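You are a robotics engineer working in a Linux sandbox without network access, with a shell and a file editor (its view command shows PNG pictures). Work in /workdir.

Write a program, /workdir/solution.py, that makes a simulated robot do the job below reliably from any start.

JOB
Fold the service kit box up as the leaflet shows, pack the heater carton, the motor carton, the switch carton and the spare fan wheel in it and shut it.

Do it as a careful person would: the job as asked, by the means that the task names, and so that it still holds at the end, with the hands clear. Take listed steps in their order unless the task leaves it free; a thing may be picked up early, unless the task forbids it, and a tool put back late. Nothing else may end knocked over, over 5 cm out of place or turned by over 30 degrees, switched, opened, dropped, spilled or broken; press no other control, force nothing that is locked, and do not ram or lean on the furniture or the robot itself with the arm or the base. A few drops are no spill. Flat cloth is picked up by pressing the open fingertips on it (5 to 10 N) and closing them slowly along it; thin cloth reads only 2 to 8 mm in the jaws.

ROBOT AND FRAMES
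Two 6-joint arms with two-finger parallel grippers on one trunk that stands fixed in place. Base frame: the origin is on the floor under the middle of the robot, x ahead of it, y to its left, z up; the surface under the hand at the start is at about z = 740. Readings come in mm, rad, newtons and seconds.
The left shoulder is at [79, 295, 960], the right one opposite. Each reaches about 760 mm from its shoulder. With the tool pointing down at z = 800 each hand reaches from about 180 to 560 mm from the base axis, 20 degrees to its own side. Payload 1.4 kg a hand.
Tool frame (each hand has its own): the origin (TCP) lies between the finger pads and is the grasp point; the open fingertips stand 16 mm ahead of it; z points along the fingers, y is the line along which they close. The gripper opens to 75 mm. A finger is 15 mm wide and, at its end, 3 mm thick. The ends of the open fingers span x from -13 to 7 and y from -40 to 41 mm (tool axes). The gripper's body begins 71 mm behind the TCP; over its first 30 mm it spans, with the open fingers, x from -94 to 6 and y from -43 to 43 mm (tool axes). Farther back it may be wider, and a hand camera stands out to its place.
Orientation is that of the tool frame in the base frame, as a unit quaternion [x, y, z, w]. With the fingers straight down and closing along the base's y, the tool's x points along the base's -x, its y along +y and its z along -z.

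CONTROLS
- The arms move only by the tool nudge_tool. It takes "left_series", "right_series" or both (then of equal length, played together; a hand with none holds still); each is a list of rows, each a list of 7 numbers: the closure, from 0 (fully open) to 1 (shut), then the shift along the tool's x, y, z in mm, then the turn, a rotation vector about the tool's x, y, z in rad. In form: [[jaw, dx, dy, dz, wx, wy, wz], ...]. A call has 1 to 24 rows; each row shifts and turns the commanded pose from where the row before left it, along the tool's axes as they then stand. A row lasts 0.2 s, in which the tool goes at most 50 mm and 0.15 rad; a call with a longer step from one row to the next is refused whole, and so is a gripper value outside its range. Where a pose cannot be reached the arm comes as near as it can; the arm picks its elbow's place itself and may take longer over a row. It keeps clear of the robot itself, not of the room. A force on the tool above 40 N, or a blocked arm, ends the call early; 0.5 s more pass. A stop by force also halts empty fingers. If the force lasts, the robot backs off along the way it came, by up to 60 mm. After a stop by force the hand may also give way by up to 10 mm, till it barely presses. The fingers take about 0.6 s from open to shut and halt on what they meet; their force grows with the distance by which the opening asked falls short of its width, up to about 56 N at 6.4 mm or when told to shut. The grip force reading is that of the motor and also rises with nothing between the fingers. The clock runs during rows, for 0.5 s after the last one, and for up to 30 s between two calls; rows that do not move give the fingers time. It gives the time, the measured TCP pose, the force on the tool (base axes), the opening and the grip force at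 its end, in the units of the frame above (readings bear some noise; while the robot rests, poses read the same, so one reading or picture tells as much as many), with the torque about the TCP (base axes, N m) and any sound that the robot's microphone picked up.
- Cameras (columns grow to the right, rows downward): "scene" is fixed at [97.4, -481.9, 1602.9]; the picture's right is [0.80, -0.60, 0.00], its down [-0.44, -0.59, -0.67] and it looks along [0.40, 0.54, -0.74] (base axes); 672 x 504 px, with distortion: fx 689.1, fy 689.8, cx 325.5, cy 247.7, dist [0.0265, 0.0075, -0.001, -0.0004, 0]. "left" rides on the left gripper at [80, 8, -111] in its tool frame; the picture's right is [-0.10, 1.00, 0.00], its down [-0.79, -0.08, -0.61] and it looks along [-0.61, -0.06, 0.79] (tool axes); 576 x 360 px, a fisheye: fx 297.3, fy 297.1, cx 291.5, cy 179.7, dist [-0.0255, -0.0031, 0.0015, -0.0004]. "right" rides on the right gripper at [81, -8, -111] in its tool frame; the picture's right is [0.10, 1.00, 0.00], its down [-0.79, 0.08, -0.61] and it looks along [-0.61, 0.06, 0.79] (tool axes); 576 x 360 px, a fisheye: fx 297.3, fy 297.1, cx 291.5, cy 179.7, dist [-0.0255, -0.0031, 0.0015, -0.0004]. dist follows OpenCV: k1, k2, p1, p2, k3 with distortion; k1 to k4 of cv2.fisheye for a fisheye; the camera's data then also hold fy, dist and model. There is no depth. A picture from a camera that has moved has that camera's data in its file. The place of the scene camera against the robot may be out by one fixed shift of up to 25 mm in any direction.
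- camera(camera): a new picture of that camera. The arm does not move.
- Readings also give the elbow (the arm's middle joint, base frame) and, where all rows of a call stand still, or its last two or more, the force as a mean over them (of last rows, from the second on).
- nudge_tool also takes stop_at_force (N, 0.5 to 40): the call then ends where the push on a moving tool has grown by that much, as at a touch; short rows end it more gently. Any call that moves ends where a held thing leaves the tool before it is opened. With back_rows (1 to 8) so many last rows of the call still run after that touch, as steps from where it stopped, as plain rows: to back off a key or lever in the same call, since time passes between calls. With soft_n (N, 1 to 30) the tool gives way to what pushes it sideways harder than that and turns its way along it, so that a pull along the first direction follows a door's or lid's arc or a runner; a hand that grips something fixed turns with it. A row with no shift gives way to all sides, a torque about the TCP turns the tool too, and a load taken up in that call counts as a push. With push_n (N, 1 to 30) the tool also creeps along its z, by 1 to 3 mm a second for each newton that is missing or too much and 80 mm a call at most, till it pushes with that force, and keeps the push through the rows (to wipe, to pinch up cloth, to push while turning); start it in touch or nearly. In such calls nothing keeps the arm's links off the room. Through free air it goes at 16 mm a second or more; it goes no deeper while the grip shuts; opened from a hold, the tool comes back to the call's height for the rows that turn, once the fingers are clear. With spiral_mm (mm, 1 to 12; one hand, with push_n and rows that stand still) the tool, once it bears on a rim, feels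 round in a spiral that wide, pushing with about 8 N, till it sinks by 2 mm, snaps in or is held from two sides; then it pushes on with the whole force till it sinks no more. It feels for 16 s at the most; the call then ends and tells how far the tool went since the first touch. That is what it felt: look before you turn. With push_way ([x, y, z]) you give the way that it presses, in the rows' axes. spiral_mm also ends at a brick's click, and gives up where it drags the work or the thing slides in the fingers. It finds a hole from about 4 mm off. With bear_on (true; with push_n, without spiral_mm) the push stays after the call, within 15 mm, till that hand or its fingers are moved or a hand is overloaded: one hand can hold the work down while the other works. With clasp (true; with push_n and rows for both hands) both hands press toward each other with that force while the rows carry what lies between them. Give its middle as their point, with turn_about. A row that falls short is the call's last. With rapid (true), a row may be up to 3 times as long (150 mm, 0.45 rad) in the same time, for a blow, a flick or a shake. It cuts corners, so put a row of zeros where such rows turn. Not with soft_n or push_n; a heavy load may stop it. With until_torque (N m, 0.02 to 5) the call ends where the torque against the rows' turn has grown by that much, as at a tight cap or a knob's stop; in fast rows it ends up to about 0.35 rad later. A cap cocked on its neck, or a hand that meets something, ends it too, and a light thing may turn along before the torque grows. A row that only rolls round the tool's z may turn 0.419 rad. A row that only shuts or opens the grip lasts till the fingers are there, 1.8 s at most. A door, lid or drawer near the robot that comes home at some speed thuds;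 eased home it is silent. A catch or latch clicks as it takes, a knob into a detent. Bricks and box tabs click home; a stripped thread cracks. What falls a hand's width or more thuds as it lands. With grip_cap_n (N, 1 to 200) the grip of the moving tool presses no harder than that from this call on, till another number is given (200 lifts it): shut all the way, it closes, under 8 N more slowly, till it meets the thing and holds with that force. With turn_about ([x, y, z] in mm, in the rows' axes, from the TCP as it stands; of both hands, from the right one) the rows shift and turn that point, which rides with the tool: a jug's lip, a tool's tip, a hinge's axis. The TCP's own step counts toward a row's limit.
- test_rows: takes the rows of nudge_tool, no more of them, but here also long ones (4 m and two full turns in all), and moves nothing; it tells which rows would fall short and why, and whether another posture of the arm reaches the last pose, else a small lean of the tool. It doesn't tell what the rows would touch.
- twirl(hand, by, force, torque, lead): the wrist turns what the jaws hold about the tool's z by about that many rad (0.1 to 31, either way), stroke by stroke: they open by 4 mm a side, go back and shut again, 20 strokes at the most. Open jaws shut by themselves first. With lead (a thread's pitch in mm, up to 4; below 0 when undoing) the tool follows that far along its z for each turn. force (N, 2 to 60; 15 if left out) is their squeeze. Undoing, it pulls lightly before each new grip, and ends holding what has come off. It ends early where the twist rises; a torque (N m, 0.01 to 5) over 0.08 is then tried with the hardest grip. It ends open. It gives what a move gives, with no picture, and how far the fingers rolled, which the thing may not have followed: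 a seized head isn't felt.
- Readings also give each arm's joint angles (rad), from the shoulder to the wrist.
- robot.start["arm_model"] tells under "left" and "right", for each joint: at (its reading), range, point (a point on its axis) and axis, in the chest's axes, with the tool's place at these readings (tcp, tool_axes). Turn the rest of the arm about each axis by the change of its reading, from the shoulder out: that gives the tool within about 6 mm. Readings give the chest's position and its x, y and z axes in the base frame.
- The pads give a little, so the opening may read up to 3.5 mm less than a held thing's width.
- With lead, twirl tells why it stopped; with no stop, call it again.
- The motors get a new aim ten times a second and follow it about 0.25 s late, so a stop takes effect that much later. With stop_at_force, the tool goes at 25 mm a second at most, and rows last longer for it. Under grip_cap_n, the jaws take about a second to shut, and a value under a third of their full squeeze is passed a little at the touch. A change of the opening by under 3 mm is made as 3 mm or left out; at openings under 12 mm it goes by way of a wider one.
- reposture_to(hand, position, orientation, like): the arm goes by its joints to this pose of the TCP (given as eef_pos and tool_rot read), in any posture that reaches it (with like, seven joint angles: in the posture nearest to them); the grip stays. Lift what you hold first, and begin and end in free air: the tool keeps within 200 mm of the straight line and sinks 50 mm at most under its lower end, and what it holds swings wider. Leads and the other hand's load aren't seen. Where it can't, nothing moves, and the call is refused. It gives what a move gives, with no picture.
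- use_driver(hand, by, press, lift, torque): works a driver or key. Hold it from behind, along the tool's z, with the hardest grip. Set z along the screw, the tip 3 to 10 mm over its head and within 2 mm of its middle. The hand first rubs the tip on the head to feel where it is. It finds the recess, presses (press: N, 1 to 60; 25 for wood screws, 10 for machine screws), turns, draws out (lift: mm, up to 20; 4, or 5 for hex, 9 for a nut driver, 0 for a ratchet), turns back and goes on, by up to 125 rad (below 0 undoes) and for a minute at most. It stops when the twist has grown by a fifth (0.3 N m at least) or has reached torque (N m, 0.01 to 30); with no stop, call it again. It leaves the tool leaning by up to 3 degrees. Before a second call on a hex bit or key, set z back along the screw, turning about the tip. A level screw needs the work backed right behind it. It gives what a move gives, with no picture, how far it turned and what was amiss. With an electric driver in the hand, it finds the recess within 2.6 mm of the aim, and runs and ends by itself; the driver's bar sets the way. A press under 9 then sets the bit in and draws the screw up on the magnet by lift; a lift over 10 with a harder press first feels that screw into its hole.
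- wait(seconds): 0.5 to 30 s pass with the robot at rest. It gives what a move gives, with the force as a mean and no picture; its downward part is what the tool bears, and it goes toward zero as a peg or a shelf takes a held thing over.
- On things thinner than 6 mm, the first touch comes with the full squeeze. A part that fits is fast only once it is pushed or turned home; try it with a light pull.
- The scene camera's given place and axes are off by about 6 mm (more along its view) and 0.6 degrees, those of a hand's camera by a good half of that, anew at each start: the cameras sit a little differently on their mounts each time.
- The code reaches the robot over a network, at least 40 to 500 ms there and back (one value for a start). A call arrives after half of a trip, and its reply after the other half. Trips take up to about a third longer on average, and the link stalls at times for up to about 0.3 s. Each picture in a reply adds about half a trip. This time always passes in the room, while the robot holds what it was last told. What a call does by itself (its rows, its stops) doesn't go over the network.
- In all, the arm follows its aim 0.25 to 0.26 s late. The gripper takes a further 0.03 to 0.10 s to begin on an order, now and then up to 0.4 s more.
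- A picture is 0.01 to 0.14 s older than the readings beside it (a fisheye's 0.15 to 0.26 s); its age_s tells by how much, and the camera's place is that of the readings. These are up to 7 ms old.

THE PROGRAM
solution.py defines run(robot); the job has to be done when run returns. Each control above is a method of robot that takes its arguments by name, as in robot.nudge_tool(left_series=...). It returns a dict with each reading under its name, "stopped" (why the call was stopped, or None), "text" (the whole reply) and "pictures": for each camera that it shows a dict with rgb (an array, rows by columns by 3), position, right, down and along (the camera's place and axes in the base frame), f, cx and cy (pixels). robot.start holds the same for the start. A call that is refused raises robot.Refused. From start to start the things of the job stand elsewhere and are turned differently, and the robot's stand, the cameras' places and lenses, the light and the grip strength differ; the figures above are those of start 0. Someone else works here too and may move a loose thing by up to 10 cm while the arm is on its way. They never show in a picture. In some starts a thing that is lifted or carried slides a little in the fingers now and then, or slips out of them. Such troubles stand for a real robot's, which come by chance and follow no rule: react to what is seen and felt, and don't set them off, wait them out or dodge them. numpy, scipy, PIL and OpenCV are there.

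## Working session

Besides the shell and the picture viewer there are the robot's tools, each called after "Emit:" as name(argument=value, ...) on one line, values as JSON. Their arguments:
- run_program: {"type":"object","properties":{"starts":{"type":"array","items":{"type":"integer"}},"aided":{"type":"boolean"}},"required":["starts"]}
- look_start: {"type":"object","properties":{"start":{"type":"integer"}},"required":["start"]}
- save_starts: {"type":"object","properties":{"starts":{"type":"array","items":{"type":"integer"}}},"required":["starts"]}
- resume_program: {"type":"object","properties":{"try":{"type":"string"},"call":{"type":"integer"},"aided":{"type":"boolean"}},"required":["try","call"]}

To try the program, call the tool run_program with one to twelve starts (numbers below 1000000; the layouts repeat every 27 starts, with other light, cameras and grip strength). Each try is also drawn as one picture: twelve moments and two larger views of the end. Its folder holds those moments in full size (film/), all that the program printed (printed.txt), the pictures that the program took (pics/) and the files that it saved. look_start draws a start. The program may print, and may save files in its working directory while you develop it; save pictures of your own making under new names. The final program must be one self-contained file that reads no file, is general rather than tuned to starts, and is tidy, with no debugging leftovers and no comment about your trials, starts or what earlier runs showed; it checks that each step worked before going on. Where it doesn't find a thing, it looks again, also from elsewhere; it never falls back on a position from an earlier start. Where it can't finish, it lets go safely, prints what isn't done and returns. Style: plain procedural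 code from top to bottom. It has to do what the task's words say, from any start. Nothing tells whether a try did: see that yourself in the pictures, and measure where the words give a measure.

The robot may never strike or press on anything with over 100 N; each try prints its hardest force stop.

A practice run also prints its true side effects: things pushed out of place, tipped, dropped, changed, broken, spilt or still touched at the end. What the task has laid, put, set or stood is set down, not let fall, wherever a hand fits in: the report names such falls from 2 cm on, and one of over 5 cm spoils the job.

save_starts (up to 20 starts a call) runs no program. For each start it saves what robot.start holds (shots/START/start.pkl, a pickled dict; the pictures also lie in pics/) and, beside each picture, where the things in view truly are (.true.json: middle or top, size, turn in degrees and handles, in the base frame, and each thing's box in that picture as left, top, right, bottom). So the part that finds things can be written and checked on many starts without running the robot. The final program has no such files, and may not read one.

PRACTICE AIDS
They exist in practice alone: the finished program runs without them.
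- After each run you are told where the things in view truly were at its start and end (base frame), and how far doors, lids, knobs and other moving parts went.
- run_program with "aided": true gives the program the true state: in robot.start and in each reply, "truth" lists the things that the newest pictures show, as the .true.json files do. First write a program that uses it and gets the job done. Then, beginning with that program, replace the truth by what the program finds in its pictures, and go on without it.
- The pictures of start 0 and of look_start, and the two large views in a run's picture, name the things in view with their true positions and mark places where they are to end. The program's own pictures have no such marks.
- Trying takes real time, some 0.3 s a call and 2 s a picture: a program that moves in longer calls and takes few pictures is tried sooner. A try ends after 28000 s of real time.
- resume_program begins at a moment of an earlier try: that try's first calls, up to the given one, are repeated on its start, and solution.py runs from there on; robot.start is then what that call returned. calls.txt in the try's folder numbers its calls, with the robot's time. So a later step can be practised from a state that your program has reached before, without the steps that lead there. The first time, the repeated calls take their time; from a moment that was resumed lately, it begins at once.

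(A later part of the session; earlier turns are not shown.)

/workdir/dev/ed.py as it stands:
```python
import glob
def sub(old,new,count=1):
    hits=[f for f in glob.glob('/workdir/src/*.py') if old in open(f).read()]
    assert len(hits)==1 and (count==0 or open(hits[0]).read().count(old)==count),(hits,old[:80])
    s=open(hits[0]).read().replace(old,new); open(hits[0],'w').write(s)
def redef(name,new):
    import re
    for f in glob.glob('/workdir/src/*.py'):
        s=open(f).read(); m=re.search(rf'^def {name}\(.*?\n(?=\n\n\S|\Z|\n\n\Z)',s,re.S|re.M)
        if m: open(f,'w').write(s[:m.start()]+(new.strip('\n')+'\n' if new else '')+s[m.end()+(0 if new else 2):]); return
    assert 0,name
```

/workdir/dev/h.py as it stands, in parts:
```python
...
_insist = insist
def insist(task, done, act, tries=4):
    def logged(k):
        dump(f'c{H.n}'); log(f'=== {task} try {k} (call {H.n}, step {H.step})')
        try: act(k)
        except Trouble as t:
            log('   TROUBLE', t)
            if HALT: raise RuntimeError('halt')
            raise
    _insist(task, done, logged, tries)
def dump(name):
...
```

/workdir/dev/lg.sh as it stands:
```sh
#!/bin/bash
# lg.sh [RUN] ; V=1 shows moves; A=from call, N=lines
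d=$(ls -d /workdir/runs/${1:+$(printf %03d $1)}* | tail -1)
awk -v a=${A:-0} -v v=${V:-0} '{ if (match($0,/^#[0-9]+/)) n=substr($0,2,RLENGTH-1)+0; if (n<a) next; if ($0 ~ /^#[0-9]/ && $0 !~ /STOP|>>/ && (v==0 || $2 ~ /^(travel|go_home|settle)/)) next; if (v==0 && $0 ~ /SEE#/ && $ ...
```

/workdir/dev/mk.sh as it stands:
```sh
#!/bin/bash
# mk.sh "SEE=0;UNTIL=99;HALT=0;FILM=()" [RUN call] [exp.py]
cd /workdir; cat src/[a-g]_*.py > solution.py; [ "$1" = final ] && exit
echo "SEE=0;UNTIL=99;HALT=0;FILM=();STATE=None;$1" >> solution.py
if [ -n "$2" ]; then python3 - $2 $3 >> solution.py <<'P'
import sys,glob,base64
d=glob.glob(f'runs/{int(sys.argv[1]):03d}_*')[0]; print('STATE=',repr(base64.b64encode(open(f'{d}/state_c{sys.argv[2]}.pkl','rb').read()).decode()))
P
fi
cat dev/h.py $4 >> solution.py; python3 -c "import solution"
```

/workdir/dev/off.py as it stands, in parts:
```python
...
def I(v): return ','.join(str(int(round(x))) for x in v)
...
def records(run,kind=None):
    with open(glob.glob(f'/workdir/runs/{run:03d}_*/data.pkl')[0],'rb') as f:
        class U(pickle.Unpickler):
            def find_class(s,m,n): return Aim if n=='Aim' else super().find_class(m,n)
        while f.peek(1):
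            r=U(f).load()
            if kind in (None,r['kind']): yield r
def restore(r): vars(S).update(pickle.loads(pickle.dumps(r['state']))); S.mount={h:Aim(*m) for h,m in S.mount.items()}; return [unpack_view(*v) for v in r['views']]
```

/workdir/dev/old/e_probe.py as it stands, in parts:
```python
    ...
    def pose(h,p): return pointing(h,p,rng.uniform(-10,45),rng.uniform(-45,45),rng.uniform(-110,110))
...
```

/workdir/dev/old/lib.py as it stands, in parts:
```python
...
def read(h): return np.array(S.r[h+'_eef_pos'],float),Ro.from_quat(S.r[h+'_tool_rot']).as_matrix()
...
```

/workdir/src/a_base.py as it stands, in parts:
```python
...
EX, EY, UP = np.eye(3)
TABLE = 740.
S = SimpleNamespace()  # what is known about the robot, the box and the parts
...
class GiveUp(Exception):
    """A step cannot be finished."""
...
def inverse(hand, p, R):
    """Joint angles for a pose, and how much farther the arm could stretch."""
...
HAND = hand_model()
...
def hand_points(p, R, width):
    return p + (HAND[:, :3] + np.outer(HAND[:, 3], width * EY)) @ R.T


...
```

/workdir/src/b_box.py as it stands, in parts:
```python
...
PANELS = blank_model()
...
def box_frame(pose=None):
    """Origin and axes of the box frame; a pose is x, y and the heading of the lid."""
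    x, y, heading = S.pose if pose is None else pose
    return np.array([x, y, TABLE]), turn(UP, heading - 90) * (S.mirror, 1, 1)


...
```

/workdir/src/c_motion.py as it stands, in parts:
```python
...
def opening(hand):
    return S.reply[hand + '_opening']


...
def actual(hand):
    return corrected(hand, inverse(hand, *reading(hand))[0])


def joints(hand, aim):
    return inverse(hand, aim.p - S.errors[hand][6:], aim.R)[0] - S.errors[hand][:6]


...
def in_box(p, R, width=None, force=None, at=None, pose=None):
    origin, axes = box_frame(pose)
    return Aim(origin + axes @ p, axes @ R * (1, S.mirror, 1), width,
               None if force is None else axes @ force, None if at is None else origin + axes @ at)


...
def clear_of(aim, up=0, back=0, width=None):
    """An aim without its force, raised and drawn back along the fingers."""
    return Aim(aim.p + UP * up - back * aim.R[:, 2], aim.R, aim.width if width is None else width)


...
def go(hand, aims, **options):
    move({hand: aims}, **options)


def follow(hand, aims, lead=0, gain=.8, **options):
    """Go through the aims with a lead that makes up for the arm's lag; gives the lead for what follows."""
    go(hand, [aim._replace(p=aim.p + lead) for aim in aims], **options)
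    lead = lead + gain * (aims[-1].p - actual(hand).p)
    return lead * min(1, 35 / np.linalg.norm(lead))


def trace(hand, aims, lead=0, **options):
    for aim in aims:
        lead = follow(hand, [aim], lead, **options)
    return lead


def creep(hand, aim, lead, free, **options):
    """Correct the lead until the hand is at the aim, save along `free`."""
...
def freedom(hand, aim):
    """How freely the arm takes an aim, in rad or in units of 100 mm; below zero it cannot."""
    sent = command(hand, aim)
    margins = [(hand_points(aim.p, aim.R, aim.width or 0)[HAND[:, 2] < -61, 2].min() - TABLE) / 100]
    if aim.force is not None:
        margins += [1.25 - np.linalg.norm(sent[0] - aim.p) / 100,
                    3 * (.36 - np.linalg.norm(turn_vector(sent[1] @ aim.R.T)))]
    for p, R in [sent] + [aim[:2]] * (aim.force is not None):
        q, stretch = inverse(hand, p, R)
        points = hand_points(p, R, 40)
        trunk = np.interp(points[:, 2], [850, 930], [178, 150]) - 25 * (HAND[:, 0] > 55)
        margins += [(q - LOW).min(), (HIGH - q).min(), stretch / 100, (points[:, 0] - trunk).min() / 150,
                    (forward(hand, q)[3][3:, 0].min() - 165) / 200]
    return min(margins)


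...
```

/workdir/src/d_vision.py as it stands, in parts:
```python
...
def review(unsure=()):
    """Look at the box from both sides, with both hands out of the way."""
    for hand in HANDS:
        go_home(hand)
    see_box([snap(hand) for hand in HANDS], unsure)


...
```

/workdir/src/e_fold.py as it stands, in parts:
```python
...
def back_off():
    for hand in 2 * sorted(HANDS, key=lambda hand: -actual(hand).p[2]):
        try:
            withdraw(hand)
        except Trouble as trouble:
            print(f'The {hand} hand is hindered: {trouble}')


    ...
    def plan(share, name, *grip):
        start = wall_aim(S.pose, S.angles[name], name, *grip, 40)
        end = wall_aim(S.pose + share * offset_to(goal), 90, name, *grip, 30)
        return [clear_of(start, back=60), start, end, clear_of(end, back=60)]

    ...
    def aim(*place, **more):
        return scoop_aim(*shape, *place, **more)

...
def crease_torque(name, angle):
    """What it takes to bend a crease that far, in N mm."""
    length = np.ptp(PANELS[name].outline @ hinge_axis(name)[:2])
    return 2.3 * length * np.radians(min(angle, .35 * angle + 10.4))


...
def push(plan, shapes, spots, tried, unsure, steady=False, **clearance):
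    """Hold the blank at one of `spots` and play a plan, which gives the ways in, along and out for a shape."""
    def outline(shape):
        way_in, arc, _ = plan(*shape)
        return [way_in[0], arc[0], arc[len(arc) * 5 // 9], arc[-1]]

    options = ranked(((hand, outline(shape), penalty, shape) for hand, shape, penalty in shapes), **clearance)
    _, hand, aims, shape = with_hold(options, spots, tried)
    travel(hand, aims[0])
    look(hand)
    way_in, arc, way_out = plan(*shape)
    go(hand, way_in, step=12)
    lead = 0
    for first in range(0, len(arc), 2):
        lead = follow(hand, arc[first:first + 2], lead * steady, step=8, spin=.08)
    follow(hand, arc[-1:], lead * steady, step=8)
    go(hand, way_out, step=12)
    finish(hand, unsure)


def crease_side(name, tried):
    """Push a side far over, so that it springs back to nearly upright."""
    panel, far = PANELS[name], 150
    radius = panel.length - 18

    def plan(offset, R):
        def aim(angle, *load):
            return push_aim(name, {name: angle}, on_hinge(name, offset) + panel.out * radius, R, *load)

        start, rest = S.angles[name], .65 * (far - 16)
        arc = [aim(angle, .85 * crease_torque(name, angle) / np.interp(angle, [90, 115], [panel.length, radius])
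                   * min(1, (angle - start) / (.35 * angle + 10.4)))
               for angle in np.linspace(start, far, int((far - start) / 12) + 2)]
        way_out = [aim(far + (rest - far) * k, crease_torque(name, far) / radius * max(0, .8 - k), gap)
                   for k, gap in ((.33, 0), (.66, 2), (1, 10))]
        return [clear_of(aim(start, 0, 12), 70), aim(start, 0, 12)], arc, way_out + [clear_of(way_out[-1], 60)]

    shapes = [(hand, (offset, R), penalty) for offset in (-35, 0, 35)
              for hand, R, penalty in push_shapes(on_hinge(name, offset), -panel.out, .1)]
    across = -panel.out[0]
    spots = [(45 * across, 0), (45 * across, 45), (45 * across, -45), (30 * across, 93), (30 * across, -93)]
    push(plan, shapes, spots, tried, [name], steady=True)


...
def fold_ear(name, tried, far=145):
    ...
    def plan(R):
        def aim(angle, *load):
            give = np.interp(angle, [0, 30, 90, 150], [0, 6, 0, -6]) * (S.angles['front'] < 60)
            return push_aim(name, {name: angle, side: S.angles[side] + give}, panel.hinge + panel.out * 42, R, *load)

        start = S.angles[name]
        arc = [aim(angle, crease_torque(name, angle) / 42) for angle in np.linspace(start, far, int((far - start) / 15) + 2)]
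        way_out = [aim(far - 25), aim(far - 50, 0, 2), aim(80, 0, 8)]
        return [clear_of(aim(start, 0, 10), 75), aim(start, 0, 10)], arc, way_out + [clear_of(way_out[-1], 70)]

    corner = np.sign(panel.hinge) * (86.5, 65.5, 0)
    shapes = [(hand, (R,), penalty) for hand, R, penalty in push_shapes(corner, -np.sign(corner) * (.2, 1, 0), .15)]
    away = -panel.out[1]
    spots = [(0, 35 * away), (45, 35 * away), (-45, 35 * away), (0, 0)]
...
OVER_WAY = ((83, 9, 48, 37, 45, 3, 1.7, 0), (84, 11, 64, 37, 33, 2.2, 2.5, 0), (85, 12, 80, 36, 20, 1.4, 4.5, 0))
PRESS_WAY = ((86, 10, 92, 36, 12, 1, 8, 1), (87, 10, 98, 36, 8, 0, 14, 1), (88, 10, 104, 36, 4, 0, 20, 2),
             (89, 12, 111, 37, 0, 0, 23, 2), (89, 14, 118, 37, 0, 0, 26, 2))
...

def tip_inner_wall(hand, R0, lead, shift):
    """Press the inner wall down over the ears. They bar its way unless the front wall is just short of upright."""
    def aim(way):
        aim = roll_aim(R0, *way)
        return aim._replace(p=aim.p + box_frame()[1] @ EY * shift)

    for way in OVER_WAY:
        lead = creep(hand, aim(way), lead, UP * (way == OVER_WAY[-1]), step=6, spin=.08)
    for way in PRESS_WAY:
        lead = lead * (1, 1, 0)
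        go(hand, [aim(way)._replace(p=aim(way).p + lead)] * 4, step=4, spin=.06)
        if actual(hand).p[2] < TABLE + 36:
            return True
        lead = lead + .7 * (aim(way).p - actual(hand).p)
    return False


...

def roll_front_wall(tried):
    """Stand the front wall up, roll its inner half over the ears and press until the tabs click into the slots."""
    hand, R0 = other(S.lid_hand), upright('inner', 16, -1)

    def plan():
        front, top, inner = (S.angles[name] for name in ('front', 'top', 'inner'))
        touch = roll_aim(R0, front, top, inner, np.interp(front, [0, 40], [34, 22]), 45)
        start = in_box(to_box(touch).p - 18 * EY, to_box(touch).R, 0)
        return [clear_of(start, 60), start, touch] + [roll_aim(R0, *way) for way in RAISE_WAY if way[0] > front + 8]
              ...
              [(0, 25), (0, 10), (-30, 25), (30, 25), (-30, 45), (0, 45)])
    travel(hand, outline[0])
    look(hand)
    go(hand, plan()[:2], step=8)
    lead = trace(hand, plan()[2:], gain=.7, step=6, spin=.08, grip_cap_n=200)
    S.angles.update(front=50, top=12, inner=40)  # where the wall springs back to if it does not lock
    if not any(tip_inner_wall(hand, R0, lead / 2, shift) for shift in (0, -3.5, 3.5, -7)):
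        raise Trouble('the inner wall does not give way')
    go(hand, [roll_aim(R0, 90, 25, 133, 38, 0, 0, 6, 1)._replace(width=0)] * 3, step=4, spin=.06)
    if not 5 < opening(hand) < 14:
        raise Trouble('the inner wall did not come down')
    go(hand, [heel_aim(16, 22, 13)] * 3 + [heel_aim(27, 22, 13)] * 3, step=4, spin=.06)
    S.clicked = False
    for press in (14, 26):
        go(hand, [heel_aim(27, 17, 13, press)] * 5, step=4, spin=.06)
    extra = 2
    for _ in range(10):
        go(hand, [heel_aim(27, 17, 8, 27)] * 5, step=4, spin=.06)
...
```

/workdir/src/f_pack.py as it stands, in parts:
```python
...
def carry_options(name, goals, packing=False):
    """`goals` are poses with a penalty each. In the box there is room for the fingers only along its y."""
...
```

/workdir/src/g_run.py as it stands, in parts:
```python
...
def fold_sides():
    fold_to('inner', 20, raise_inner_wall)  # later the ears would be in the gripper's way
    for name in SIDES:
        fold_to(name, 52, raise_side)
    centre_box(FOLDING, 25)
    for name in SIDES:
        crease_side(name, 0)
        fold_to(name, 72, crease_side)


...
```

```bash
cd /workdir && V=1 A=360 N=50 W=175 dev/lg.sh | sed 's/roll_front_wall/rfw/g; s/<logged//; s/tip_inner_wall/tip/; s/<rfw//'
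```

```text
#360 rfw:1382 l:58,-90,69 e0,-1,-4 F-4,-3,-2 | front=61 top=8 inner=43
#361 rfw:1382 l:57,-87,65 e-1,-1,0 F-1,-2,3 o34 g1 | front=71 NFE=84
#362 tip:1350 l:57,-62,65 e-1,0,-4 F0,-2,0 o41 g0 | front=89 inner=40 NS=77 NFE=89 FFE=89
#363 tip:1350 l:57,-62,66 e-2,0,-6 F-2,-1,0 o41 g0 | top=6
#364 tip:1350 l:57,-62,68 e-3,1,-5 F-1,-1,0 o41 g0 | inner=38
#365 tip:1350 l:57,-56,65 e-3,2,-1 F0,-3,0 o41 g0 | front=91 top=9 inner=47 NFE=92 FFE=92
#366 tip:1350 l:57,-56,65 e-4,4,1 F-1,0,2 o41 g1
#367 tip:1350 l:57,-56,64 e-4,5,2 F-1,0,3 o41 g0 | inner=48
#368 tip:1350 l:57,-56,64 e-5,6,4 F-2,1,3 o41 g0
#369 tip:1350 l:57,-53,56 e-5,8,4 F5,-2,5 o41 g1 | top=12 inner=64
#370 tip:1350 l:57,-53,56 e-6,10,4 F0,0,5 o41 g1
#371 tip:1350 l:57,-54,55 e-7,10,3 F-1,0,5 o41 g1 | inner=66
#372 tip:1353 l:57,-56,50 e-7,9,0 F1,0,6 o41 g1 | front=89 inner=82 NFE=89 FFE=89
#373 tip:1353 l:57,-56,45 e-9,8,-3 F1,1,10 o38 g2 | top=9 inner=95 NS=80
#374 tip:1353 l:57,-57,38 e-9,6,-7 F0,1,15 o38 g2 | front=91 top=13 inner=103 NS=82 NFE=91 FS=82 FFE=91
#375 tip:1353 l:57,-53,27 e-10,8,-13 F1,0,18 o38 g3 | top=20 inner=108 NS=83 FS=83
#376 rfw:1386 l:58,-63,27 e0,-2,5 F2,-3,7 o17 g39 | top=42 inner=117 NS=86 FS=86
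   TROUBLE the inner wall did not come down
##### FAILED RuntimeError('halt')
```

```bash
cd /workdir && python3 - <<'E'
exec(open('/workdir/dev/ed.py').read())
redef('creep','')
sub('''    for way in OVER_WAY:
        lead = creep(hand, aim(way), lead, UP * (way == OVER_WAY[-1]), step=6, spin=.08)
    for way in PRESS_WAY:
        lead = lead * (1, 1, 0)
        go(hand, [aim(way)._replace(p=aim(way).p + lead)] * 4, step=4, spin=.06)
        if actual(hand).p[2] < TABLE + 36:
            return True
        lead = lead + .7 * (aim(way).p - actual(hand).p)
    return False
''','''    lead = trace(hand, [aim(way) for way in OVER_WAY for _ in range(2)], lead, step=6, spin=.08)
    for way in PRESS_WAY:
        lead = follow(hand, [aim(way)] * 4, lead * (1, 1, 0), step=4, spin=.06)
        if actual(hand).p[2] < TABLE + 34:
            return True
    return False
''')
sub('''._replace(width=0)] * 3, step=4, spin=.06)
    if not 5 < opening(hand) < 14:''','''._replace(width=0)] * 7, step=4, spin=.06)
    if not 5 < opening(hand) < 20:''')
sub('''    panel, far = PANELS[name], 150
    radius = panel.length - 18
''','''    panel, far = PANELS[name], 130
    radius = panel.length - 16
''')
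sub('''        start, rest = S.angles[name], .65 * (far - 16)
        arc = [aim(angle, .85 * crease_torque(name, angle) / np.interp(angle, [90, 115], [panel.length, radius])
                   * min(1, (angle - start) / (.35 * angle + 10.4)))
               for angle in np.linspace(start, far, int((far - start) / 12) + 2)]
        way_out = [aim(far + (rest - far) * k, crease_torque(name, far) / radius * max(0, .8 - k), gap)
                   for k, gap in ((.33, 0), (.66, 2), (1, 10))]
        return [clear_of(aim(start, 0, 12), 70), aim(start, 0, 12)], arc, way_out + [clear_of(way_out[-1], 60)]
''','''        start = S.angles[name]
        arc = [aim(angle, .6 * crease_torque(name, angle) / np.interp(angle, [90, 115], [panel.length, radius])
                   * min(1, (angle - start) / (.35 * angle + 10.4)))
               for angle in np.linspace(start, far, int((far - start) / 12) + 2)]
        press = aim(148, 1)._replace(force=box_frame()[1] @ (-4.5 * panel.out - 21 * UP))
        way_out = [press] * 4 + [aim(132, 4), aim(110, 1.5, 2), aim(88, 0, 10), clear_of(aim(88, 0, 10), 60)]
        return [clear_of(aim(start, 0, 12), 70), aim(start, 0, 12)], arc, way_out
''')
sub('''        way_in, arc, _ = plan(*shape)
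        return [way_in[0], arc[0], arc[len(arc) * 5 // 9], arc[-1]]
''','''        way_in, arc, way_out = plan(*shape)
        return [way_in[0], arc[0], arc[len(arc) * 5 // 9], arc[-1], way_out[0]]
''')
E
grep -n -E "===|#####" runs/091_start5/log.txt; dev/mk.sh "SEE=1;HALT=1;UNTIL=99" 91 144
```

```text
1:##### step 1 clear the table round the blank (call 67) t=93
2:=== move the spare fan wheel out of the way try 0 (call 67, step 1)
15:##### step 2 raise the first side (call 79) t=112
16:=== fold the near side try 0 (call 79, step 2)
46:=== bring the box in front of the robot try 0 (call 109, step 2)
61:##### step 3 fold the sides (call 124) t=207
62:=== fold the inner try 0 (call 124, step 3)
82:=== fold the far side try 0 (call 144, step 3)
151:##### step 4 fold the ears (call 215) t=397
152:=== fold the near back ear try 0 (call 215, step 4)
176:=== fold the far back ear try 0 (call 239, step 4)
200:=== fold the near front ear try 0 (call 263, step 4)
```

```bash
cd /workdir && python3 - <<'E'
exec(open('/workdir/dev/ed.py').read())
redef('insist','''
def insist(task, done, act, tries=4, anyway=False):
    """Act until the task is seen to be done, and with `anyway` at least once. `act` is told how often it was tried."""
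    for tried in range(tries):
        if not anyway and done():
            return
        try:
            act(tried)
            anyway = False
        except Trouble as trouble:
            print(f'Could not {task} this time: {trouble}')
            back_off()
            review(PANELS)
    if not done():
        raise GiveUp(task)
''')
redef('fold_to','''
def fold_to(name, least, how, anyway=False):
    insist(f'fold the {name}', lambda: S.angles[name] >= least, lambda tried: how(name, tried), anyway=anyway)
''')
sub('''        crease_side(name, 0)
        fold_to(name, 72, crease_side)''','''        fold_to(name, 72, crease_side, anyway=True)''')
h=open('/workdir/dev/h.py').read()
h=h.replace("def insist(task, done, act, tries=4):","def insist(task, done, act, tries=4, anyway=False):").replace("_insist(task, done, logged, tries)","_insist(task, done, logged, tries, anyway)")
open('/workdir/dev/h.py','w').write(h)
E
dev/mk.sh "SEE=1;HALT=1;UNTIL=99" 91 144
```

```text
(no output)
```

Emit:
resume_program(try="091_start5", call=144, aided=true)

```text
start 5: the program ran to its end; ended at 1385 s after 558 calls; force stops 0; side effects: none; picture: runs/095_start5/film.png
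truly, at the start (base frame, mm): service kit box middle [423.0, 6.0, 741.0], turned 172.0 degrees; heater carton middle [442.0, 275.0, 753.0], turned 2.0 degrees; service kit box inside top [422.0, 4.0, 743.0], turned 172.0 degrees; motor carton middle [692.0, 149.0, 753.0], turned -20.0 degrees; switch carton middle [465.0, -357.0, 751.0], turned -180.0 degrees; spare fan wheel middle [513.0, -282.0, 748.0], turned -163.0 degrees; service kit box right side middle [312.0, 20.0, 741.0], turned to 0.0 degrees (shut 90.0, open 0.0); service kit box right front ear middle [325.0, 114.0, 741.0], turned to -0.0 degrees (shut 90.0, open 0.0); service kit box right lid wing middle [299.0, -165.0, 741.0], turned to 0.0 degrees (shut 90.0, open 0.0); service kit box right back ear middle [300.0, -72.0, 741.0], turned to 0.0 degrees (shut 90.0, open 0.0); service kit box lid middle [399.0, -175.0, 741.0], turned to -0.0 degrees (shut 90.0, open 0.0); service kit box back wall middle [410.0, -87.0, 741.0], turned to -0.0 degrees (shut 90.0, open 0.0); service kit box front wall middle [435.0, 99.0, 741.0], turned to -0.0 degrees (shut 90.0, open 0.0); service kit box wall top middle [439.0, 126.0, 741.0], turned to -0.0 degrees (shut 90.0, open 0.0); service kit box lid flap middle [388.0, -258.0, 741.0], turned to 0.0 degrees (shut 90.0, open 0.0); service kit box inner wall middle [442.0, 153.0, 741.0], turned to -0.0 degrees (shut 90.0, open 0.0)
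truly, at the end (base frame, mm): service kit box middle [408.0, 50.0, 741.0], turned -177.0 degrees; heater carton middle [428.0, 18.0, 756.0], turned 3.0 degrees; service kit box inside top [408.0, 49.0, 743.0], turned -177.0 degrees; motor carton middle [692.0, 149.0, 753.0], turned -20.0 degrees; switch carton middle [465.0, -357.0, 751.0], turned -180.0 degrees; spare fan wheel middle [546.0, -332.0, 748.0], turned -165.0 degrees; service kit box left side middle [495.0, 55.0, 766.0], turned to 89.0 degrees (shut 90.0, open 0.0); service kit box front wall middle [404.0, 120.0, 766.0], turned to 89.4 degrees (shut 90.0, open 0.0); service kit box inner wall middle [405.0, 113.0, 767.0], turned to 93.4 degrees (shut 90.0, open 0.0); service kit box wall top middle [405.0, 116.0, 791.0], turned to 85.8 degrees (shut 90.0, open 0.0); service kit box left back ear middle [471.0, -14.0, 766.0], turned to 87.1 degrees (shut 90.0, open 0.0); service kit box lid flap middle [420.0, -203.0, 771.0], turned to 64.4 degrees (shut 90.0, open 0.0); service kit box right lid wing middle [338.0, -137.0, 767.0], turned to 100.6 degrees (shut 90.0, open 0.0); service kit box right side middle [321.0, 46.0, 766.0], turned to 89.0 degrees (shut 90.0, open 0.0); service kit box back wall middle [412.0, -43.0, 743.0], turned to 3.8 degrees (shut 90.0, open 0.0); service kit box right back ear middle [352.0, -16.0, 766.0], turned to 94.5 degrees (shut 90.0, open 0.0)
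truly, parts that move: service kit box right side turns from 90 (shut) to 0 (open) degrees: 0 at the start, 0 to 127.8 on the way, 89 at the end; service kit box right front ear turns from 90 (shut) to 0 (open) degrees: -0 at the start, -0.9 to 152.9 on the way, 89.6 at the end; service kit box right lid wing turns from 90 (shut) to 0 (open) degrees: 0 at the start, 0 to 172 on the way, 100.6 at the end; service kit box right back ear turns from 90 (shut) to 0 (open) degrees: 0 at the start, -0.8 to 172 on the way, 94.5 at the end; service kit box lid turns from 90 (shut) to 0 (open) degrees: -0 at the start, -1.8 to 0.2 on the way, -0.2 at the end; service kit box back wall turns from 90 (shut) to 0 (open) degrees: -0 at the start, -3.5 to 85.9 on the way, 3.8 at the end; service kit box front wall turns from 90 (shut) to 0 (open) degrees: -0 at the start, -0.1 to 91 on the way, 89.4 at the end; service kit box wall top turns from 90 (shut) to 0 (open) degrees: -0 at the start, -0.3 to 90 on the way, 85.8 at the end
```

```bash
cd /workdir && X="OPT|look:" N=70 W=140 dev/lg.sh
```

```text
##### step 3 fold the sides (call 144) t=244
=== fold the far side try 0 (call 144, step 3)
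   SEE#169 review:830<finish 405,46,-83 FS=67 err [-4.5, 1.1, -0.2]  BAD
=== fold the near side try 0 (call 169, step 3)
   SEE#192 review:830<finish 405,46,-83 NS=79 err [-3.8, 0.6, -0.0] 
=== fold the far side try 0 (call 192, step 3)
   SEE#215 review:830<finish 396,47,-79 FS=77 err [-4.7, 0.5, 0.0]  BAD
##### step 4 fold the ears (call 215) t=400
=== fold the near back ear try 0 (call 215, step 4)
   SEE#239 review:830<finish 396,47,-79 NS=68 NBE=82 err [-4.3, 1.4, 0.0]  BAD
=== fold the far back ear try 0 (call 239, step 4)
   SEE#263 review:830<finish 395,46,-79 FS=66 FBE=79 err [-3.3, 1.9, 0.0] 
=== fold the near front ear try 0 (call 263, step 4)
   SEE#287 review:830<finish 395,46,-79 NS=67 NFE=81 err [-3.0, 1.3, 0.1] 
=== fold the far front ear try 0 (call 287, step 4)
   SEE#311 review:830<finish 395,46,-79 FS=63 FFE=84 err [-3.1, 1.0, 0.0] 
=== fold the near side try 0 (call 311, step 4)
   SEE#330 review:830<finish 396,47,-79 NS=80 err [-3.1, 0.4, -0.3] 
=== fold the far side try 0 (call 330, step 4)
   SEE#349 review:830<finish 396,47,-79 FS=77 err [-3.6, 1.3, -0.2] 
##### step 5 fold the front wall (call 349) t=654
=== lock the front wall try 0 (call 349, step 5)
#377 roll_front_wall:1382<logged l:61,-68,19 e3,-3,2 F3,-1,27 o13 g0 | top=87 inner=94 NS=89 FS=89 >> heard: click, click
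   SEE#389 review:830<finish 396,47,-79  err [-3.1, 2.1, -0.2] FFE=82/90
=== bring the box in front of the robot try 0 (call 389, step 5)
   SEE#404 review:830<finish 403,47,-88 NS=89 FS=89 err [-3.0, 0.5, -0.4] 
=== fold the near back ear try 0 (call 404, step 5)
   SEE#426 review:830<finish 403,47,-88 NS=89 NBE=96 err [-2.8, 0.3, -0.4] FFE=82/90
=== fold the far back ear try 0 (call 426, step 5)
   SEE#448 review:830<finish 403,47,-88 FS=89 FBE=88 err [-2.6, 0.7, -0.4] NFE=82/90
##### step 6 fold the back wall (call 448) t=846
=== fold the back wall try 0 (call 448, step 6)
   SEE#462 review:830<finish 406,46,-89 top=86 inner=93 back=32 err [-2.3, -0.3, 0.3] top=92/86 FFE=82/90
=== lay the lid flat try 0 (call 462, step 6)
   SEE#482 review:830<finish 406,46,-89 back=5 err [-2.8, 0.8, 0.1] top=75/86 NFE=81/90 BAD
##### step 7 fold the wings and the flap (call 482) t=916
=== fold the near wing try 0 (call 482, step 7)
   SEE#539 review:830<finish 406,44,-90 NW=59 err [-3.1, 1.3, 0.4] top=75/86 BAD
=== fold the far wing try 0 (call 539, step 7)
   SEE#571 review:830<finish 405,45,-90 FW=67 err [-2.6, 0.7, -0.4] top=75/86 BAD
=== fold the flap try 0 (call 571, step 7)
   SEE#603 review:830<finish 405,45,-90 flap=64 err [-2.8, 0.3, -0.3] top=75/86 NFE=82/90 FFE=83/90 BAD
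=== fold the near wing try 0 (call 603, step 7)
   SEE#626 review:830<finish 411,47,-85 flap=64 NW=82 err [-3.3, 2.1, -0.4] top=75/86 BAD
=== fold the near wing try 1 (call 626, step 7)
   SEE#650 review:830<finish 411,47,-85 flap=64 NW=101 err [-2.8, 1.3, 0.2] top=75/86 NFE=82/90 BAD
=== fold the far wing try 0 (call 650, step 7)
   SEE#673 review:830<finish 409,49,-87 flap=64 FW=100 err [-3.3, 1.1, -0.2] top=75/86 FFE=83/90 BAD
##### step 8 pack the parts (call 673) t=1341
=== pack the heater carton try 0 (call 673, step 8)
   PART heater carton 492,349,740,1 -99,-295,0 err [0.0, 0.0, 0.0, 0.0]
   PART heater carton 492,349,740,1 -99,-295,0 err [0.0, 0.0, 0.0, 0.0]
   PART heater carton 429,17,743,3 -18,33,3 err [1.7, 0.1, 0.0, 0.0]
   SEE#694 review:830<finish 409,49,-87  err [-3.4, 1.3, -0.2] top=75/86 NFE=83/90 FFE=82/90 BAD
=== pack the motor carton try 0 (call 694, step 8)
   PART motor carton 693,148,740,-20 -289,-84,0 err [0.0, 0.0, 0.0, 0.0]
   PART motor carton 693,148,740,-20 -289,-84,0 err [0.0, 0.0, 0.0, 0.0]
   TROUBLE the motor carton is not in the fingers
##### FAILED RuntimeError('halt')
```

```bash
cd /workdir && f(){ V=1 A=$1 N=$2 W=150 X="SEE" dev/lg.sh | sed -E 's/push:[0-9]+<//; s/<logged//; s/with_hold:[0-9]+<with_hold/hold/'; }; f 172 13; f 195 14; echo; f 606 14; echo; f 694 14
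```

```text
#172 hold l:-32,-92,20 e-2,1,4 F3,-2,2
#173 hold l:-28,-98,-2 e2,-5,-7 F1,0,19
   OPT crease_side right 0.15 35 z0,0,-100 x53,-85,0 195 hold -30,-93
#176 crease_side r:139,35,13 e0,0,2 F-1,1,1
#177 crease_side r:118,34,26 e2,-1,0 F2,-2,-3 | NS=72
#178 crease_side r:90,35,36 e-4,-1,1 F4,2,-1 | NS=99
#179 crease_side r:71,35,31 e-7,-1,-2 F6,1,2 | NS=122
#180 crease_side r:69,35,29 e-7,-1,-2 F5,0,2 | NS=128
#181 crease_side r:69,35,29 e-8,-1,-2 F3,0,1
#182 crease_side r:114,38,49 e1,3,-44 F0,0,-1 | NS=79
#183 crease_side r:114,37,90 e1,2,-3 F-1,-1,-2
#187 finish:1044<push l:-29,-94,76 e1,-1,-4 F-1,1,-1
=== fold the far side try 0 (call 192, step 3)
#195 hold r:28,93,19 e-2,0,3 F5,1,3
#196 hold r:31,96,1 e1,3,-4 F1,1,19
   OPT crease_side left 0.05 -35 z-17,11,-98 x82,-53,-21 28 hold 30,93
#199 crease_side l:-130,-34,23 e0,1,4 F0,1,0
#200 crease_side l:-110,-36,25 e0,-1,-5 F0,0,0 | FS=77
#201 crease_side l:-86,-35,31 e5,0,-7 F-6,3,-1 | FS=104
#202 crease_side l:-67,-38,30 e13,-3,-10 F-5,1,0 | FS=127
#203 crease_side l:-66,-39,30 e16,-6,-9 F2,-4,1
#204 crease_side l:-66,-38,30 e20,-8,-9 F1,-2,1
#205 crease_side l:-99,-34,34 e11,1,-59 F-1,0,-2 | FS=77
#206 crease_side l:-107,-34,87 e3,1,-6 F-6,4,0
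#210 finish:1044<push r:31,94,76 e1,1,-4 F2,0,-1
##### step 4 fold the ears (call 215) t=400
=== fold the near back ear try 0 (call 215, step 4)

#606 hold l:-1,-33,19 e-1,2,3 F-3,2,-1
#607 hold l:3,-36,1 e3,-1,-3 F1,-1,20
   OPT iron_wing right -0.08 14 -20 105 44 z16,-34,-93 x-20,91,-37 16 hold 0,-35
#610 iron_wing r:130,210,1 e5,0,7 F3,1,8
#611 iron_wing r:111,209,9 e-2,-1,1 F4,1,1 | NW=83
#612 iron_wing r:79,212,18 e-14,2,-2 F8,2,3 | NW=115
#613 iron_wing r:59,215,9 e-17,5,-9 F10,2,5 | NW=132
#614 iron_wing r:56,215,7 e-9,5,-6 F7,-1,12 | NW=142
#615 iron_wing r:61,216,3 e2,6,-4 F0,1,12 | NW=145
#616 iron_wing r:61,216,3 e2,6,-4 F3,0,14
#617 iron_wing r:113,207,96 e1,1,-3 F1,0,-2 | NW=82
#621 finish:1044<push l:1,-38,75 e1,-3,-5 F2,-2,0
=== fold the near wing try 1 (call 626, step 7)
#630 hold l:0,-34,18 e0,1,2 F0,0,2

   PART motor carton 693,148,740,-20 -289,-84,0 err [0.0, 0.0, 0.0, 0.0]
#698 carry:1494<pack l:-132,-130,24 e157,-46,-16 F5,-2,0 o62 g0
   PART motor carton 693,148,740,-20 -289,-84,0 err [0.0, 0.0, 0.0, 0.0]
#700 carry:1494<pack l:-134,-130,0 e188,-56,-10 F7,-3,1 o62 g0
#701 carry:1495<pack l:-133,-132,-3 e189,-58,-13 F0,0,1 o0 g11
   TROUBLE the motor carton is not in the fingers
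##### FAILED RuntimeError('halt')
```

```bash
cd /workdir && grep -A9 "=== pack the motor" runs/095_start5/log.txt | cut -c1-250; python3 - <<'E'
exec(open('/workdir/dev/off.py').read())
r=records(95,'part')[-1]; v=restore(r)
print(np.round(r['views'][0][1],2), S.parts)
for o in carry_options('motor carton',[(np.r_[in_box([-38,-20,3],np.eye(3)).p,S.pose[2]-90+m],0) for m in (0,180)],True)[:5]:
    print(round(o.score,2),o.hand,[ (I(a.p),np.round(joints(o.hand,a),2).tolist()) for a in o.aims[:2]], I(100*o.aims[1].R[:,2]))
E
```

```text
=== pack the motor carton try 0 (call 694, step 8)
   OPT pack:1561<logged left 0.00 32 z0,0,-100 x92,-39,0 5
#696 travel:489<carry l:-127,-133,54 e1,0,1 F5,-2,1 o62 g0 | 
   PART motor carton 693,148,740,-20 -289,-84,0 err [0.0, 0.0, 0.0, 0.0]
#698 carry:1494<pack l:-132,-130,24 e157,-46,-16 F5,-2,0 o62 g0 | 
   PART motor carton 693,148,740,-20 -289,-84,0 err [0.0, 0.0, 0.0, 0.0]
#700 carry:1494<pack l:-134,-130,0 e188,-56,-10 F7,-3,1 o62 g0 | 
#701 carry:1495<pack l:-133,-132,-3 e189,-58,-13 F0,0,1 o0 g11 | 
   TROUBLE the motor carton is not in the fingers
##### FAILED RuntimeError('halt')Traceback (most recent call last):
  File "<stdin>", line 2, in <module>
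TypeError: 'generator' object is not subscriptable
```

```bash
cd /workdir && cat dev/off.py && python3 - <<'E'
exec(open('/workdir/dev/ed.py').read())
sub('''    margins = [(hand_points(aim.p, aim.R, aim.width or 0)[HAND[:, 2] < -61, 2].min() - TABLE) / 100]
''','''    margins = [(hand_points(aim.p, aim.R, aim.width or 0)[HAND[:, 2] < -61, 2].min() - TABLE) / 100,
               inverse(hand, aim.p - S.errors[hand][6:], aim.R)[1] / 100]
''')
E
cat src/d_vision.py | sed -n 1,250p
```

```text
import pickle,glob,sys,json,time
exec(''.join(open(f).read() for f in sorted(glob.glob('/workdir/src/[a-g]_*.py'))))
S.errors={h:np.zeros(9) for h in HANDS}; S.angles=dict.fromkeys(PANELS,0.); S.parts={}; S.mirror=1; S.carried=None; S.work_x=402.; S.lid_hand='right'; S.aim={h:home(h) for h in HANDS}; S.jaws=dict.fromkeys(HANDS,0.)
def I(v): return ','.join(str(int(round(x))) for x in v)
def things(k):
    T={}
    for c in ('scene','left','right'):
        t=json.load(open(f'/workdir/shots/{k}/pics/000_{c}.true.json')); T.update({x['name']:x for x in (t.get('things',t) if isinstance(t,dict) else t)})
    return T
def layout(k):
    T=things(k); b=T['service kit box']; S.pose=np.array([*b['centre'][:2],wrap(b['yaw']+90)]); S.mirror=-1 if sin(S.pose[2])>0 else 1; S.lid_hand='right' if S.mirror>0 else 'left'
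    S.parts={n:np.array([*T[n]['centre'][:2],TABLE,T[n]['yaw']]) for n in PARTS}; S.angles=dict.fromkeys(PANELS,0.)
def unpack_view(hand,q,n,lens,png):
    v=as_view(hand,q,dict(zip(('f','fy','cx','cy','dist'),lens),rgb=cv2.imdecode(png,1))); v.n=n; return v
def records(run,kind=None):
    with open(glob.glob(f'/workdir/runs/{run:03d}_*/data.pkl')[0],'rb') as f:
        class U(pickle.Unpickler):
            def find_class(s,m,n): return Aim if n=='Aim' else super().find_class(m,n)
        while f.peek(1):
            r=U(f).load()
            if kind in (None,r['kind']): yield r
def restore(r): vars(S).update(pickle.loads(pickle.dumps(r['state']))); S.mount={h:Aim(*m) for h,m in S.mount.items()}; return [unpack_view(*v) for v in r['views']]
# ---------------------------------------------------------------- the hand cameras

def given_mount(hand):
    """Place and axes of a hand's camera in the tool's axes."""
    picture, (p, R) = S.robot.start['pictures'][hand], reading(hand)
    axes = frame(np.array(picture['along']), np.array(picture['right']))
    return Aim((picture['position'] - p) @ R, R.T @ axes)


def ramp(values, low, high):
    return np.clip((values - low) / (high - low), 0, 1)


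def as_view(hand, q, picture):
    """A picture with the joint readings that go with it, and with maps of where it shows card and table."""
    image = gaussian_filter(picture['rgb'].astype(np.float32), (.6, .6, 0))
    red, green, blue = np.log(image + 6).transpose(2, 0, 1)
    lit = ramp(image.max(2), 22, 36)
    return SimpleNamespace(
        hand=hand, q=q, image=image, lens=[picture[key] for key in ('f', 'fy', 'cx', 'cy', 'dist')],
        warmth=image[..., 0] - image[..., 1], shade=red,
        card=lit * ramp(red - green, .08, .16) * ramp(red - green, .7, .55) * ramp(green - blue, .12, .22),
        table=lit * ramp(green - red, .12, .25) * ramp(green - blue, -.02, .06))


def snap(hand):
    return as_view(hand, inverse(hand, *reading(hand))[0], call('camera', camera=hand)['pictures'][hand])


def camera_of(view):
    tool, mount = corrected(view.hand, view.q), S.mount[view.hand]
    return Aim(tool.p + tool.R @ mount.p, tool.R @ mount.R)


def nudged(camera, change):
    return Aim(camera.p + change[:3], rotation(np.radians(change[3:])) @ camera.R)


def project(view, camera, points):
    fx, fy, cx, cy, dist = view.lens
    rays = (points - camera.p) @ camera.R
    radius = np.hypot(rays[..., 0], rays[..., 1]) + 1e-9
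    angle = np.minimum(np.arctan2(radius, rays[..., 2]), 1.4)
    return (angle * np.polyval([*dist[3::-1], 1], angle ** 2) / radius)[..., None] * rays[..., :2] * (fx, fy) + (cx, cy)


def onto_table(eye, points, height=TABLE):
    return (eye + (points - eye) * ((height - eye[2]) / np.minimum(points[:, 2] - eye[2], -1e-3))[:, None])[:, :2]


def seen_at(view, pixels, height=TABLE):
    """Where the rays through these pixels meet a level plane."""
    fx, fy, cx, cy, dist = view.lens
    flat = (pixels - (cx, cy)) / (fx, fy)
    angle = radius = np.linalg.norm(flat, axis=1) + 1e-9
    for _ in range(6):
        angle = radius / np.polyval([*dist[3::-1], 1], angle ** 2)
    camera = camera_of(view)
    rays = np.c_[flat * (np.sin(angle) / radius)[:, None], np.cos(angle)]
    return onto_table(camera.p, camera.p + rays @ camera.R.T, height)


def sample(image, pixels, order=1):
    return map_coordinates(image, [pixels[..., 1], pixels[..., 0]], order=order)


def solve(residuals, x, prior, spread, weights, tolerance, rounds=3):
    """Gauss-Newton steps that discount residuals over `tolerance`, with a normal prior on each unknown."""
    for _ in range(rounds):
        r = residuals(x)
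        slopes = np.array([(residuals(x + step) - r) / .01 for step in .01 * np.eye(len(x))])
        weighted = slopes * weights / (1 + (r / tolerance) ** 2)
        x = x - np.linalg.solve(weighted @ slopes.T + np.diag(spread ** -2), weighted @ r + (x - prior) / spread ** 2)
    return x


def strongest(strength, offsets, least):
    """The offset of the peak in each row, and whether it is a true one."""
    peak = strength.argmax(1)
    return offsets[peak], (strength.max(1) > least) & (peak > 0) & (peak < len(offsets) - 1)


def finger_outline():
    """Points on the outline of the open fingers as the camera sees them, each with its tangent and its outward side."""
    backs = np.array([(1, 3.2), (4, 3.8), (8, 4.5), (12, 5.2), (16, 5.9), (22, 7.1), (26, 7.9), (30, 9.4), (34, 11.1),
                      (38, 12.9), (42, 14.5), (46, 16.3), (51, 18.5), (56, 20.7), (61, 22.9)])
    edges = np.array([(6, -11.1), (10, -14.4), (14, -17.7), (18, -20.2), (22, -22.7), (26, -25.2), (31, -28.2),
                      (36, -31.5), (41, -34.5), (46, -37.6), (51, -42.1), (56, -45.6)])
    outline = []
    for side in (1, -1):
        for line, out in (([(5, side * (37.5 + y), -depth) for depth, y in backs], side * EY),
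                          ([(x, side * 37.5, -depth) for depth, x in edges], -EX),
                          ([(5, side * y, 0) for y in (38.9, 39.2, 39.5)], UP)):
            outline += [(p, unit(tangent), out) for p, tangent in zip(line, np.gradient(np.array(line), axis=0))]
    return np.array(outline).transpose(1, 0, 2)


def image_normals(view, camera, points, tangents, outward):
    pixels = project(view, camera, points)
    normals = (project(view, camera, points + .1 * tangents) - pixels)[:, ::-1] * (1, -1)
    normals *= np.sign(((project(view, camera, points + .1 * outward) - pixels) * normals).sum(1))[:, None]
    return pixels, normals / (np.linalg.norm(normals, axis=1)[:, None] + 1e-12)


def fit_mount(views):
    """How the camera truly sits, from the dark open fingers against the bright blank."""
    view, given = views[0], S.mount[views[0].hand]
    bright = np.max([view.image.max(2) for view in views], 0)
    points, tangents, outward = finger_outline()
    normals = image_normals(view, given, points, tangents, outward)[1]

    def contrast(change):
        pixels = project(view, nudged(given, change), points)
        return np.clip(sample(bright, pixels + 2.5 * normals) - sample(bright, pixels - 2 * normals), -40, 40).sum()

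    grid = np.arange(-12, 12.1, 1.5)
    change = max((np.r_[given.R @ shift, 0, 0, 0] for shift in itertools.product(grid, grid, (-6, 0, 6))), key=contrast)
    for reach in (6, 3, 2):
        pixels, normals = image_normals(view, nudged(given, change), points, tangents, outward)
        offsets = np.arange(-reach, reach + .01, .1)
        inner, outer = (sample(bright, pixels[:, None] + normals[:, None] * (offsets + d)[:, None]) for d in (-.75, .75))
        offset, found = strongest(outer - inner, offsets, 12)
        change = solve(lambda x: ((project(view, nudged(given, x), points) - pixels) * normals).sum(1) - offset,
                       change, 0, np.repeat([3., .3], 3), found / .4 ** 2, reach / 4)
    return nudged(given, change)


# ---------------------------------------------------------------- seeing the box

def card_model():
    """Samples of the blank: panel, point, tangent, outward side and face along every rim; panel and point within."""
    rims, fill = [], []
    for index, (name, panel) in enumerate(PANELS.items()):
        corners = np.c_[panel.outline, np.zeros(len(panel.outline))]
        for a, b in zip(corners, np.roll(corners, -1, 0)):
            count, tangent = int(np.linalg.norm(b - a) / 5), unit(b - a)
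            for p in np.linspace(a, b, 2 * count + 1)[1::2]:
                tab = name == 'inner' and p[1] < -169 and 30 < abs(p[0]) < 64
                rims += [((index,) * 3, p - 3 * tab * EY + UP * CARD * (face > 0), tangent, cross(tangent, UP), face * UP)
                         for face in (1, -1)]
        low, high = corners.min(0), corners.max(0)
        grid = np.array(list(itertools.product(*(np.linspace(a + 5, b - 5, int((b - a) / 16) + 1)
                                                 for a, b in zip(low[:2], high[:2])))))
        fill += [(index, x, y, CARD / 2) for x, y in grid[outside(grid, panel.outline) == 0]]
    rims, fill = np.array(rims), np.array(fill)
    return SimpleNamespace(panel=rims[:, 0, 0].astype(int), point=rims[:, 1], ways=rims[:, 2:],
                           fill_panel=fill[:, 0].astype(int), fill=fill[:, 1:])


MODEL = card_model()
NAMES = list(PANELS)


def family(names):
    """For each panel, whether it is one of these or hangs on one of them."""
    members = set(names)
    for name, panel in PANELS.items():
        members |= {name} if panel.parent in members else set()
    return np.isin(NAMES, list(members))


def placed(pose, angles):
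    """Axes and shift of every panel in the base frame."""
    origin, axes = box_frame(pose)
    turns, shifts = zip(*folded(angles).values())
    return axes @ np.array(turns), origin + np.array(shifts) @ axes.T


def carried_by(places, panel, points):
    return np.einsum('kij,kj->ki', places[0][panel], points) + places[1][panel]


def visible_rims(view, camera, places, chosen):
    """Rim samples of the chosen panels that stand out against something farther away: their indices, pixels and
    outward normals in the picture, and whether what lies behind them is card."""
    index = np.flatnonzero(chosen[MODEL.panel])
    points = carried_by(places, MODEL.panel[index], MODEL.point[index])
    tangent, out, face = np.einsum('kij,knj->nki', places[0][MODEL.panel[index]], MODEL.ways[index])
    rays = points - camera.p
    keep = (rays * out).sum(1) * (rays * face).sum(1) < 0
    index, points, rays, tangent, outward = index[keep], points[keep], rays[keep], tangent[keep], (out + face)[keep]
    aside = np.cross(tangent, rays)
    aside *= (np.sign((aside * outward).sum(1)) * np.linalg.norm(rays, axis=1) / np.linalg.norm(aside, axis=1))[:, None]
    hidden, backed = np.zeros((2, len(index)), bool)
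    for axes, shift, panel in zip(*places, PANELS.values()):
        eye, beside = (camera.p - shift) @ axes - UP * CARD / 2, (rays + aside / 140) @ axes
        depth = -eye[2] / beside[:, 2]
        hit = (depth > 0) & (outside(eye[:2] + depth[:, None] * beside[:, :2], panel.outline) < 2)
        hidden |= hit & ((depth < 1) | (abs(eye[2] + rays @ axes[:, 2]) < 4.5))
        backed |= hit
    pixels, normals = image_normals(view, camera, points[~hidden], tangent[~hidden], aside[~hidden] / 300)
    return index[~hidden], pixels, normals, backed[~hidden]


def rim_strength(view, pixels, normals, backed, offsets):
    """How much the picture looks like each rim at these offsets along its normal (1 is a clear edge), and whether it
    shows card or table there at all."""
    def beside(image, distance):
        return sample(image, pixels[:, None] + normals[:, None] * (offsets + distance)[:, None])

    card_in, card_out, table_out = beside(view.card, -2), beside(view.card, 2.5), beside(view.table, 2.5)
    on_table = (beside(view.warmth, -.75) - beside(view.warmth, .75)) / 20 * table_out
    on_card = abs(beside(view.shade, -.75) - beside(view.shade, .75)) / .1 * card_out
    known = np.minimum(card_in + beside(view.table, -2), card_out + table_out)
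    return np.where(backed[:, None], on_card, on_table) * card_in, known


def agreement(views, cameras, pose, angles, chosen):
    """How many samples of the chosen panels the pictures bear out, and how many they speak against."""
    places, found, missed = placed(pose, angles), 0, 0
    within = chosen[MODEL.fill_panel]
    for view, camera in zip(views, cameras):
        _, pixels, normals, backed = visible_rims(view, camera, places, chosen)
        strength, known = rim_strength(view, pixels, normals, backed, np.array([-1., 0, 1]))
        support, weight = np.clip(strength.max(1, initial=0), 0, 1), np.where(backed, .5, 1) * known[:, 1]
        fill = project(view, camera, carried_by(places, MODEL.fill_panel[within], MODEL.fill[within]))
        found += weight @ support
        missed += weight @ (1 - support) + 6 * sample(view.table, fill).sum()
    return found, missed


def refine(views, cameras, pose, angles, reaches, chosen, slack=1):
    """Draw the rims of the chosen panels onto the edges in the pictures, looking `reaches` pixels far in turn.
    The pose, the hinges and the cameras give way; `slack` is how little the cameras' places are trusted."""
    hinges = [name for name, free in zip(NAMES[1:], chosen[1:]) if free and slack == 1]
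    start = np.r_[pose, [angles[name] for name in hinges], np.zeros(6 * len(views))]
    spread = np.r_[15, 15, 5, [4] * len(hinges), np.tile(np.repeat([1., .25], 3) * slack, len(views))]

    def unpack(x):
        changes = x[3 + len(hinges):].reshape(-1, 6)
        return list(map(nudged, cameras, changes)), x[:3], {**angles, **dict(zip(hinges, x[3:]))}

    def residuals(x):
        moved, *state = unpack(x)
        places = placed(*state)
        return np.concatenate([
            ((project(view, camera, carried_by(places, MODEL.panel[index], MODEL.point[index])) - target) * normals).sum(1)
            for view, camera, (index, target, normals, _) in zip(views, moved, matches)])

    x = start
    for reach in reaches:
        moved, *state = unpack(x)
        matches, offsets = [], np.linspace(-reach, reach, 33 + 4 * (reach > 8) * reach)
        for view, camera in zip(views, moved):
            index, pixels, normals, backed = visible_rims(view, camera, placed(*state), chosen)
            offset, found = strongest(rim_strength(view, pixels, normals, backed, offsets)[0], offsets, .5)
            found &= ~backed | (reach < 5)
            matches.append((index[found], (pixels + normals * offset[:, None])[found], normals[found],
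                            np.where(backed[found], .1, .5)))
        x = solve(residuals, x, start, spread, np.concatenate([match[3] for match in matches]), reach / 3)
```

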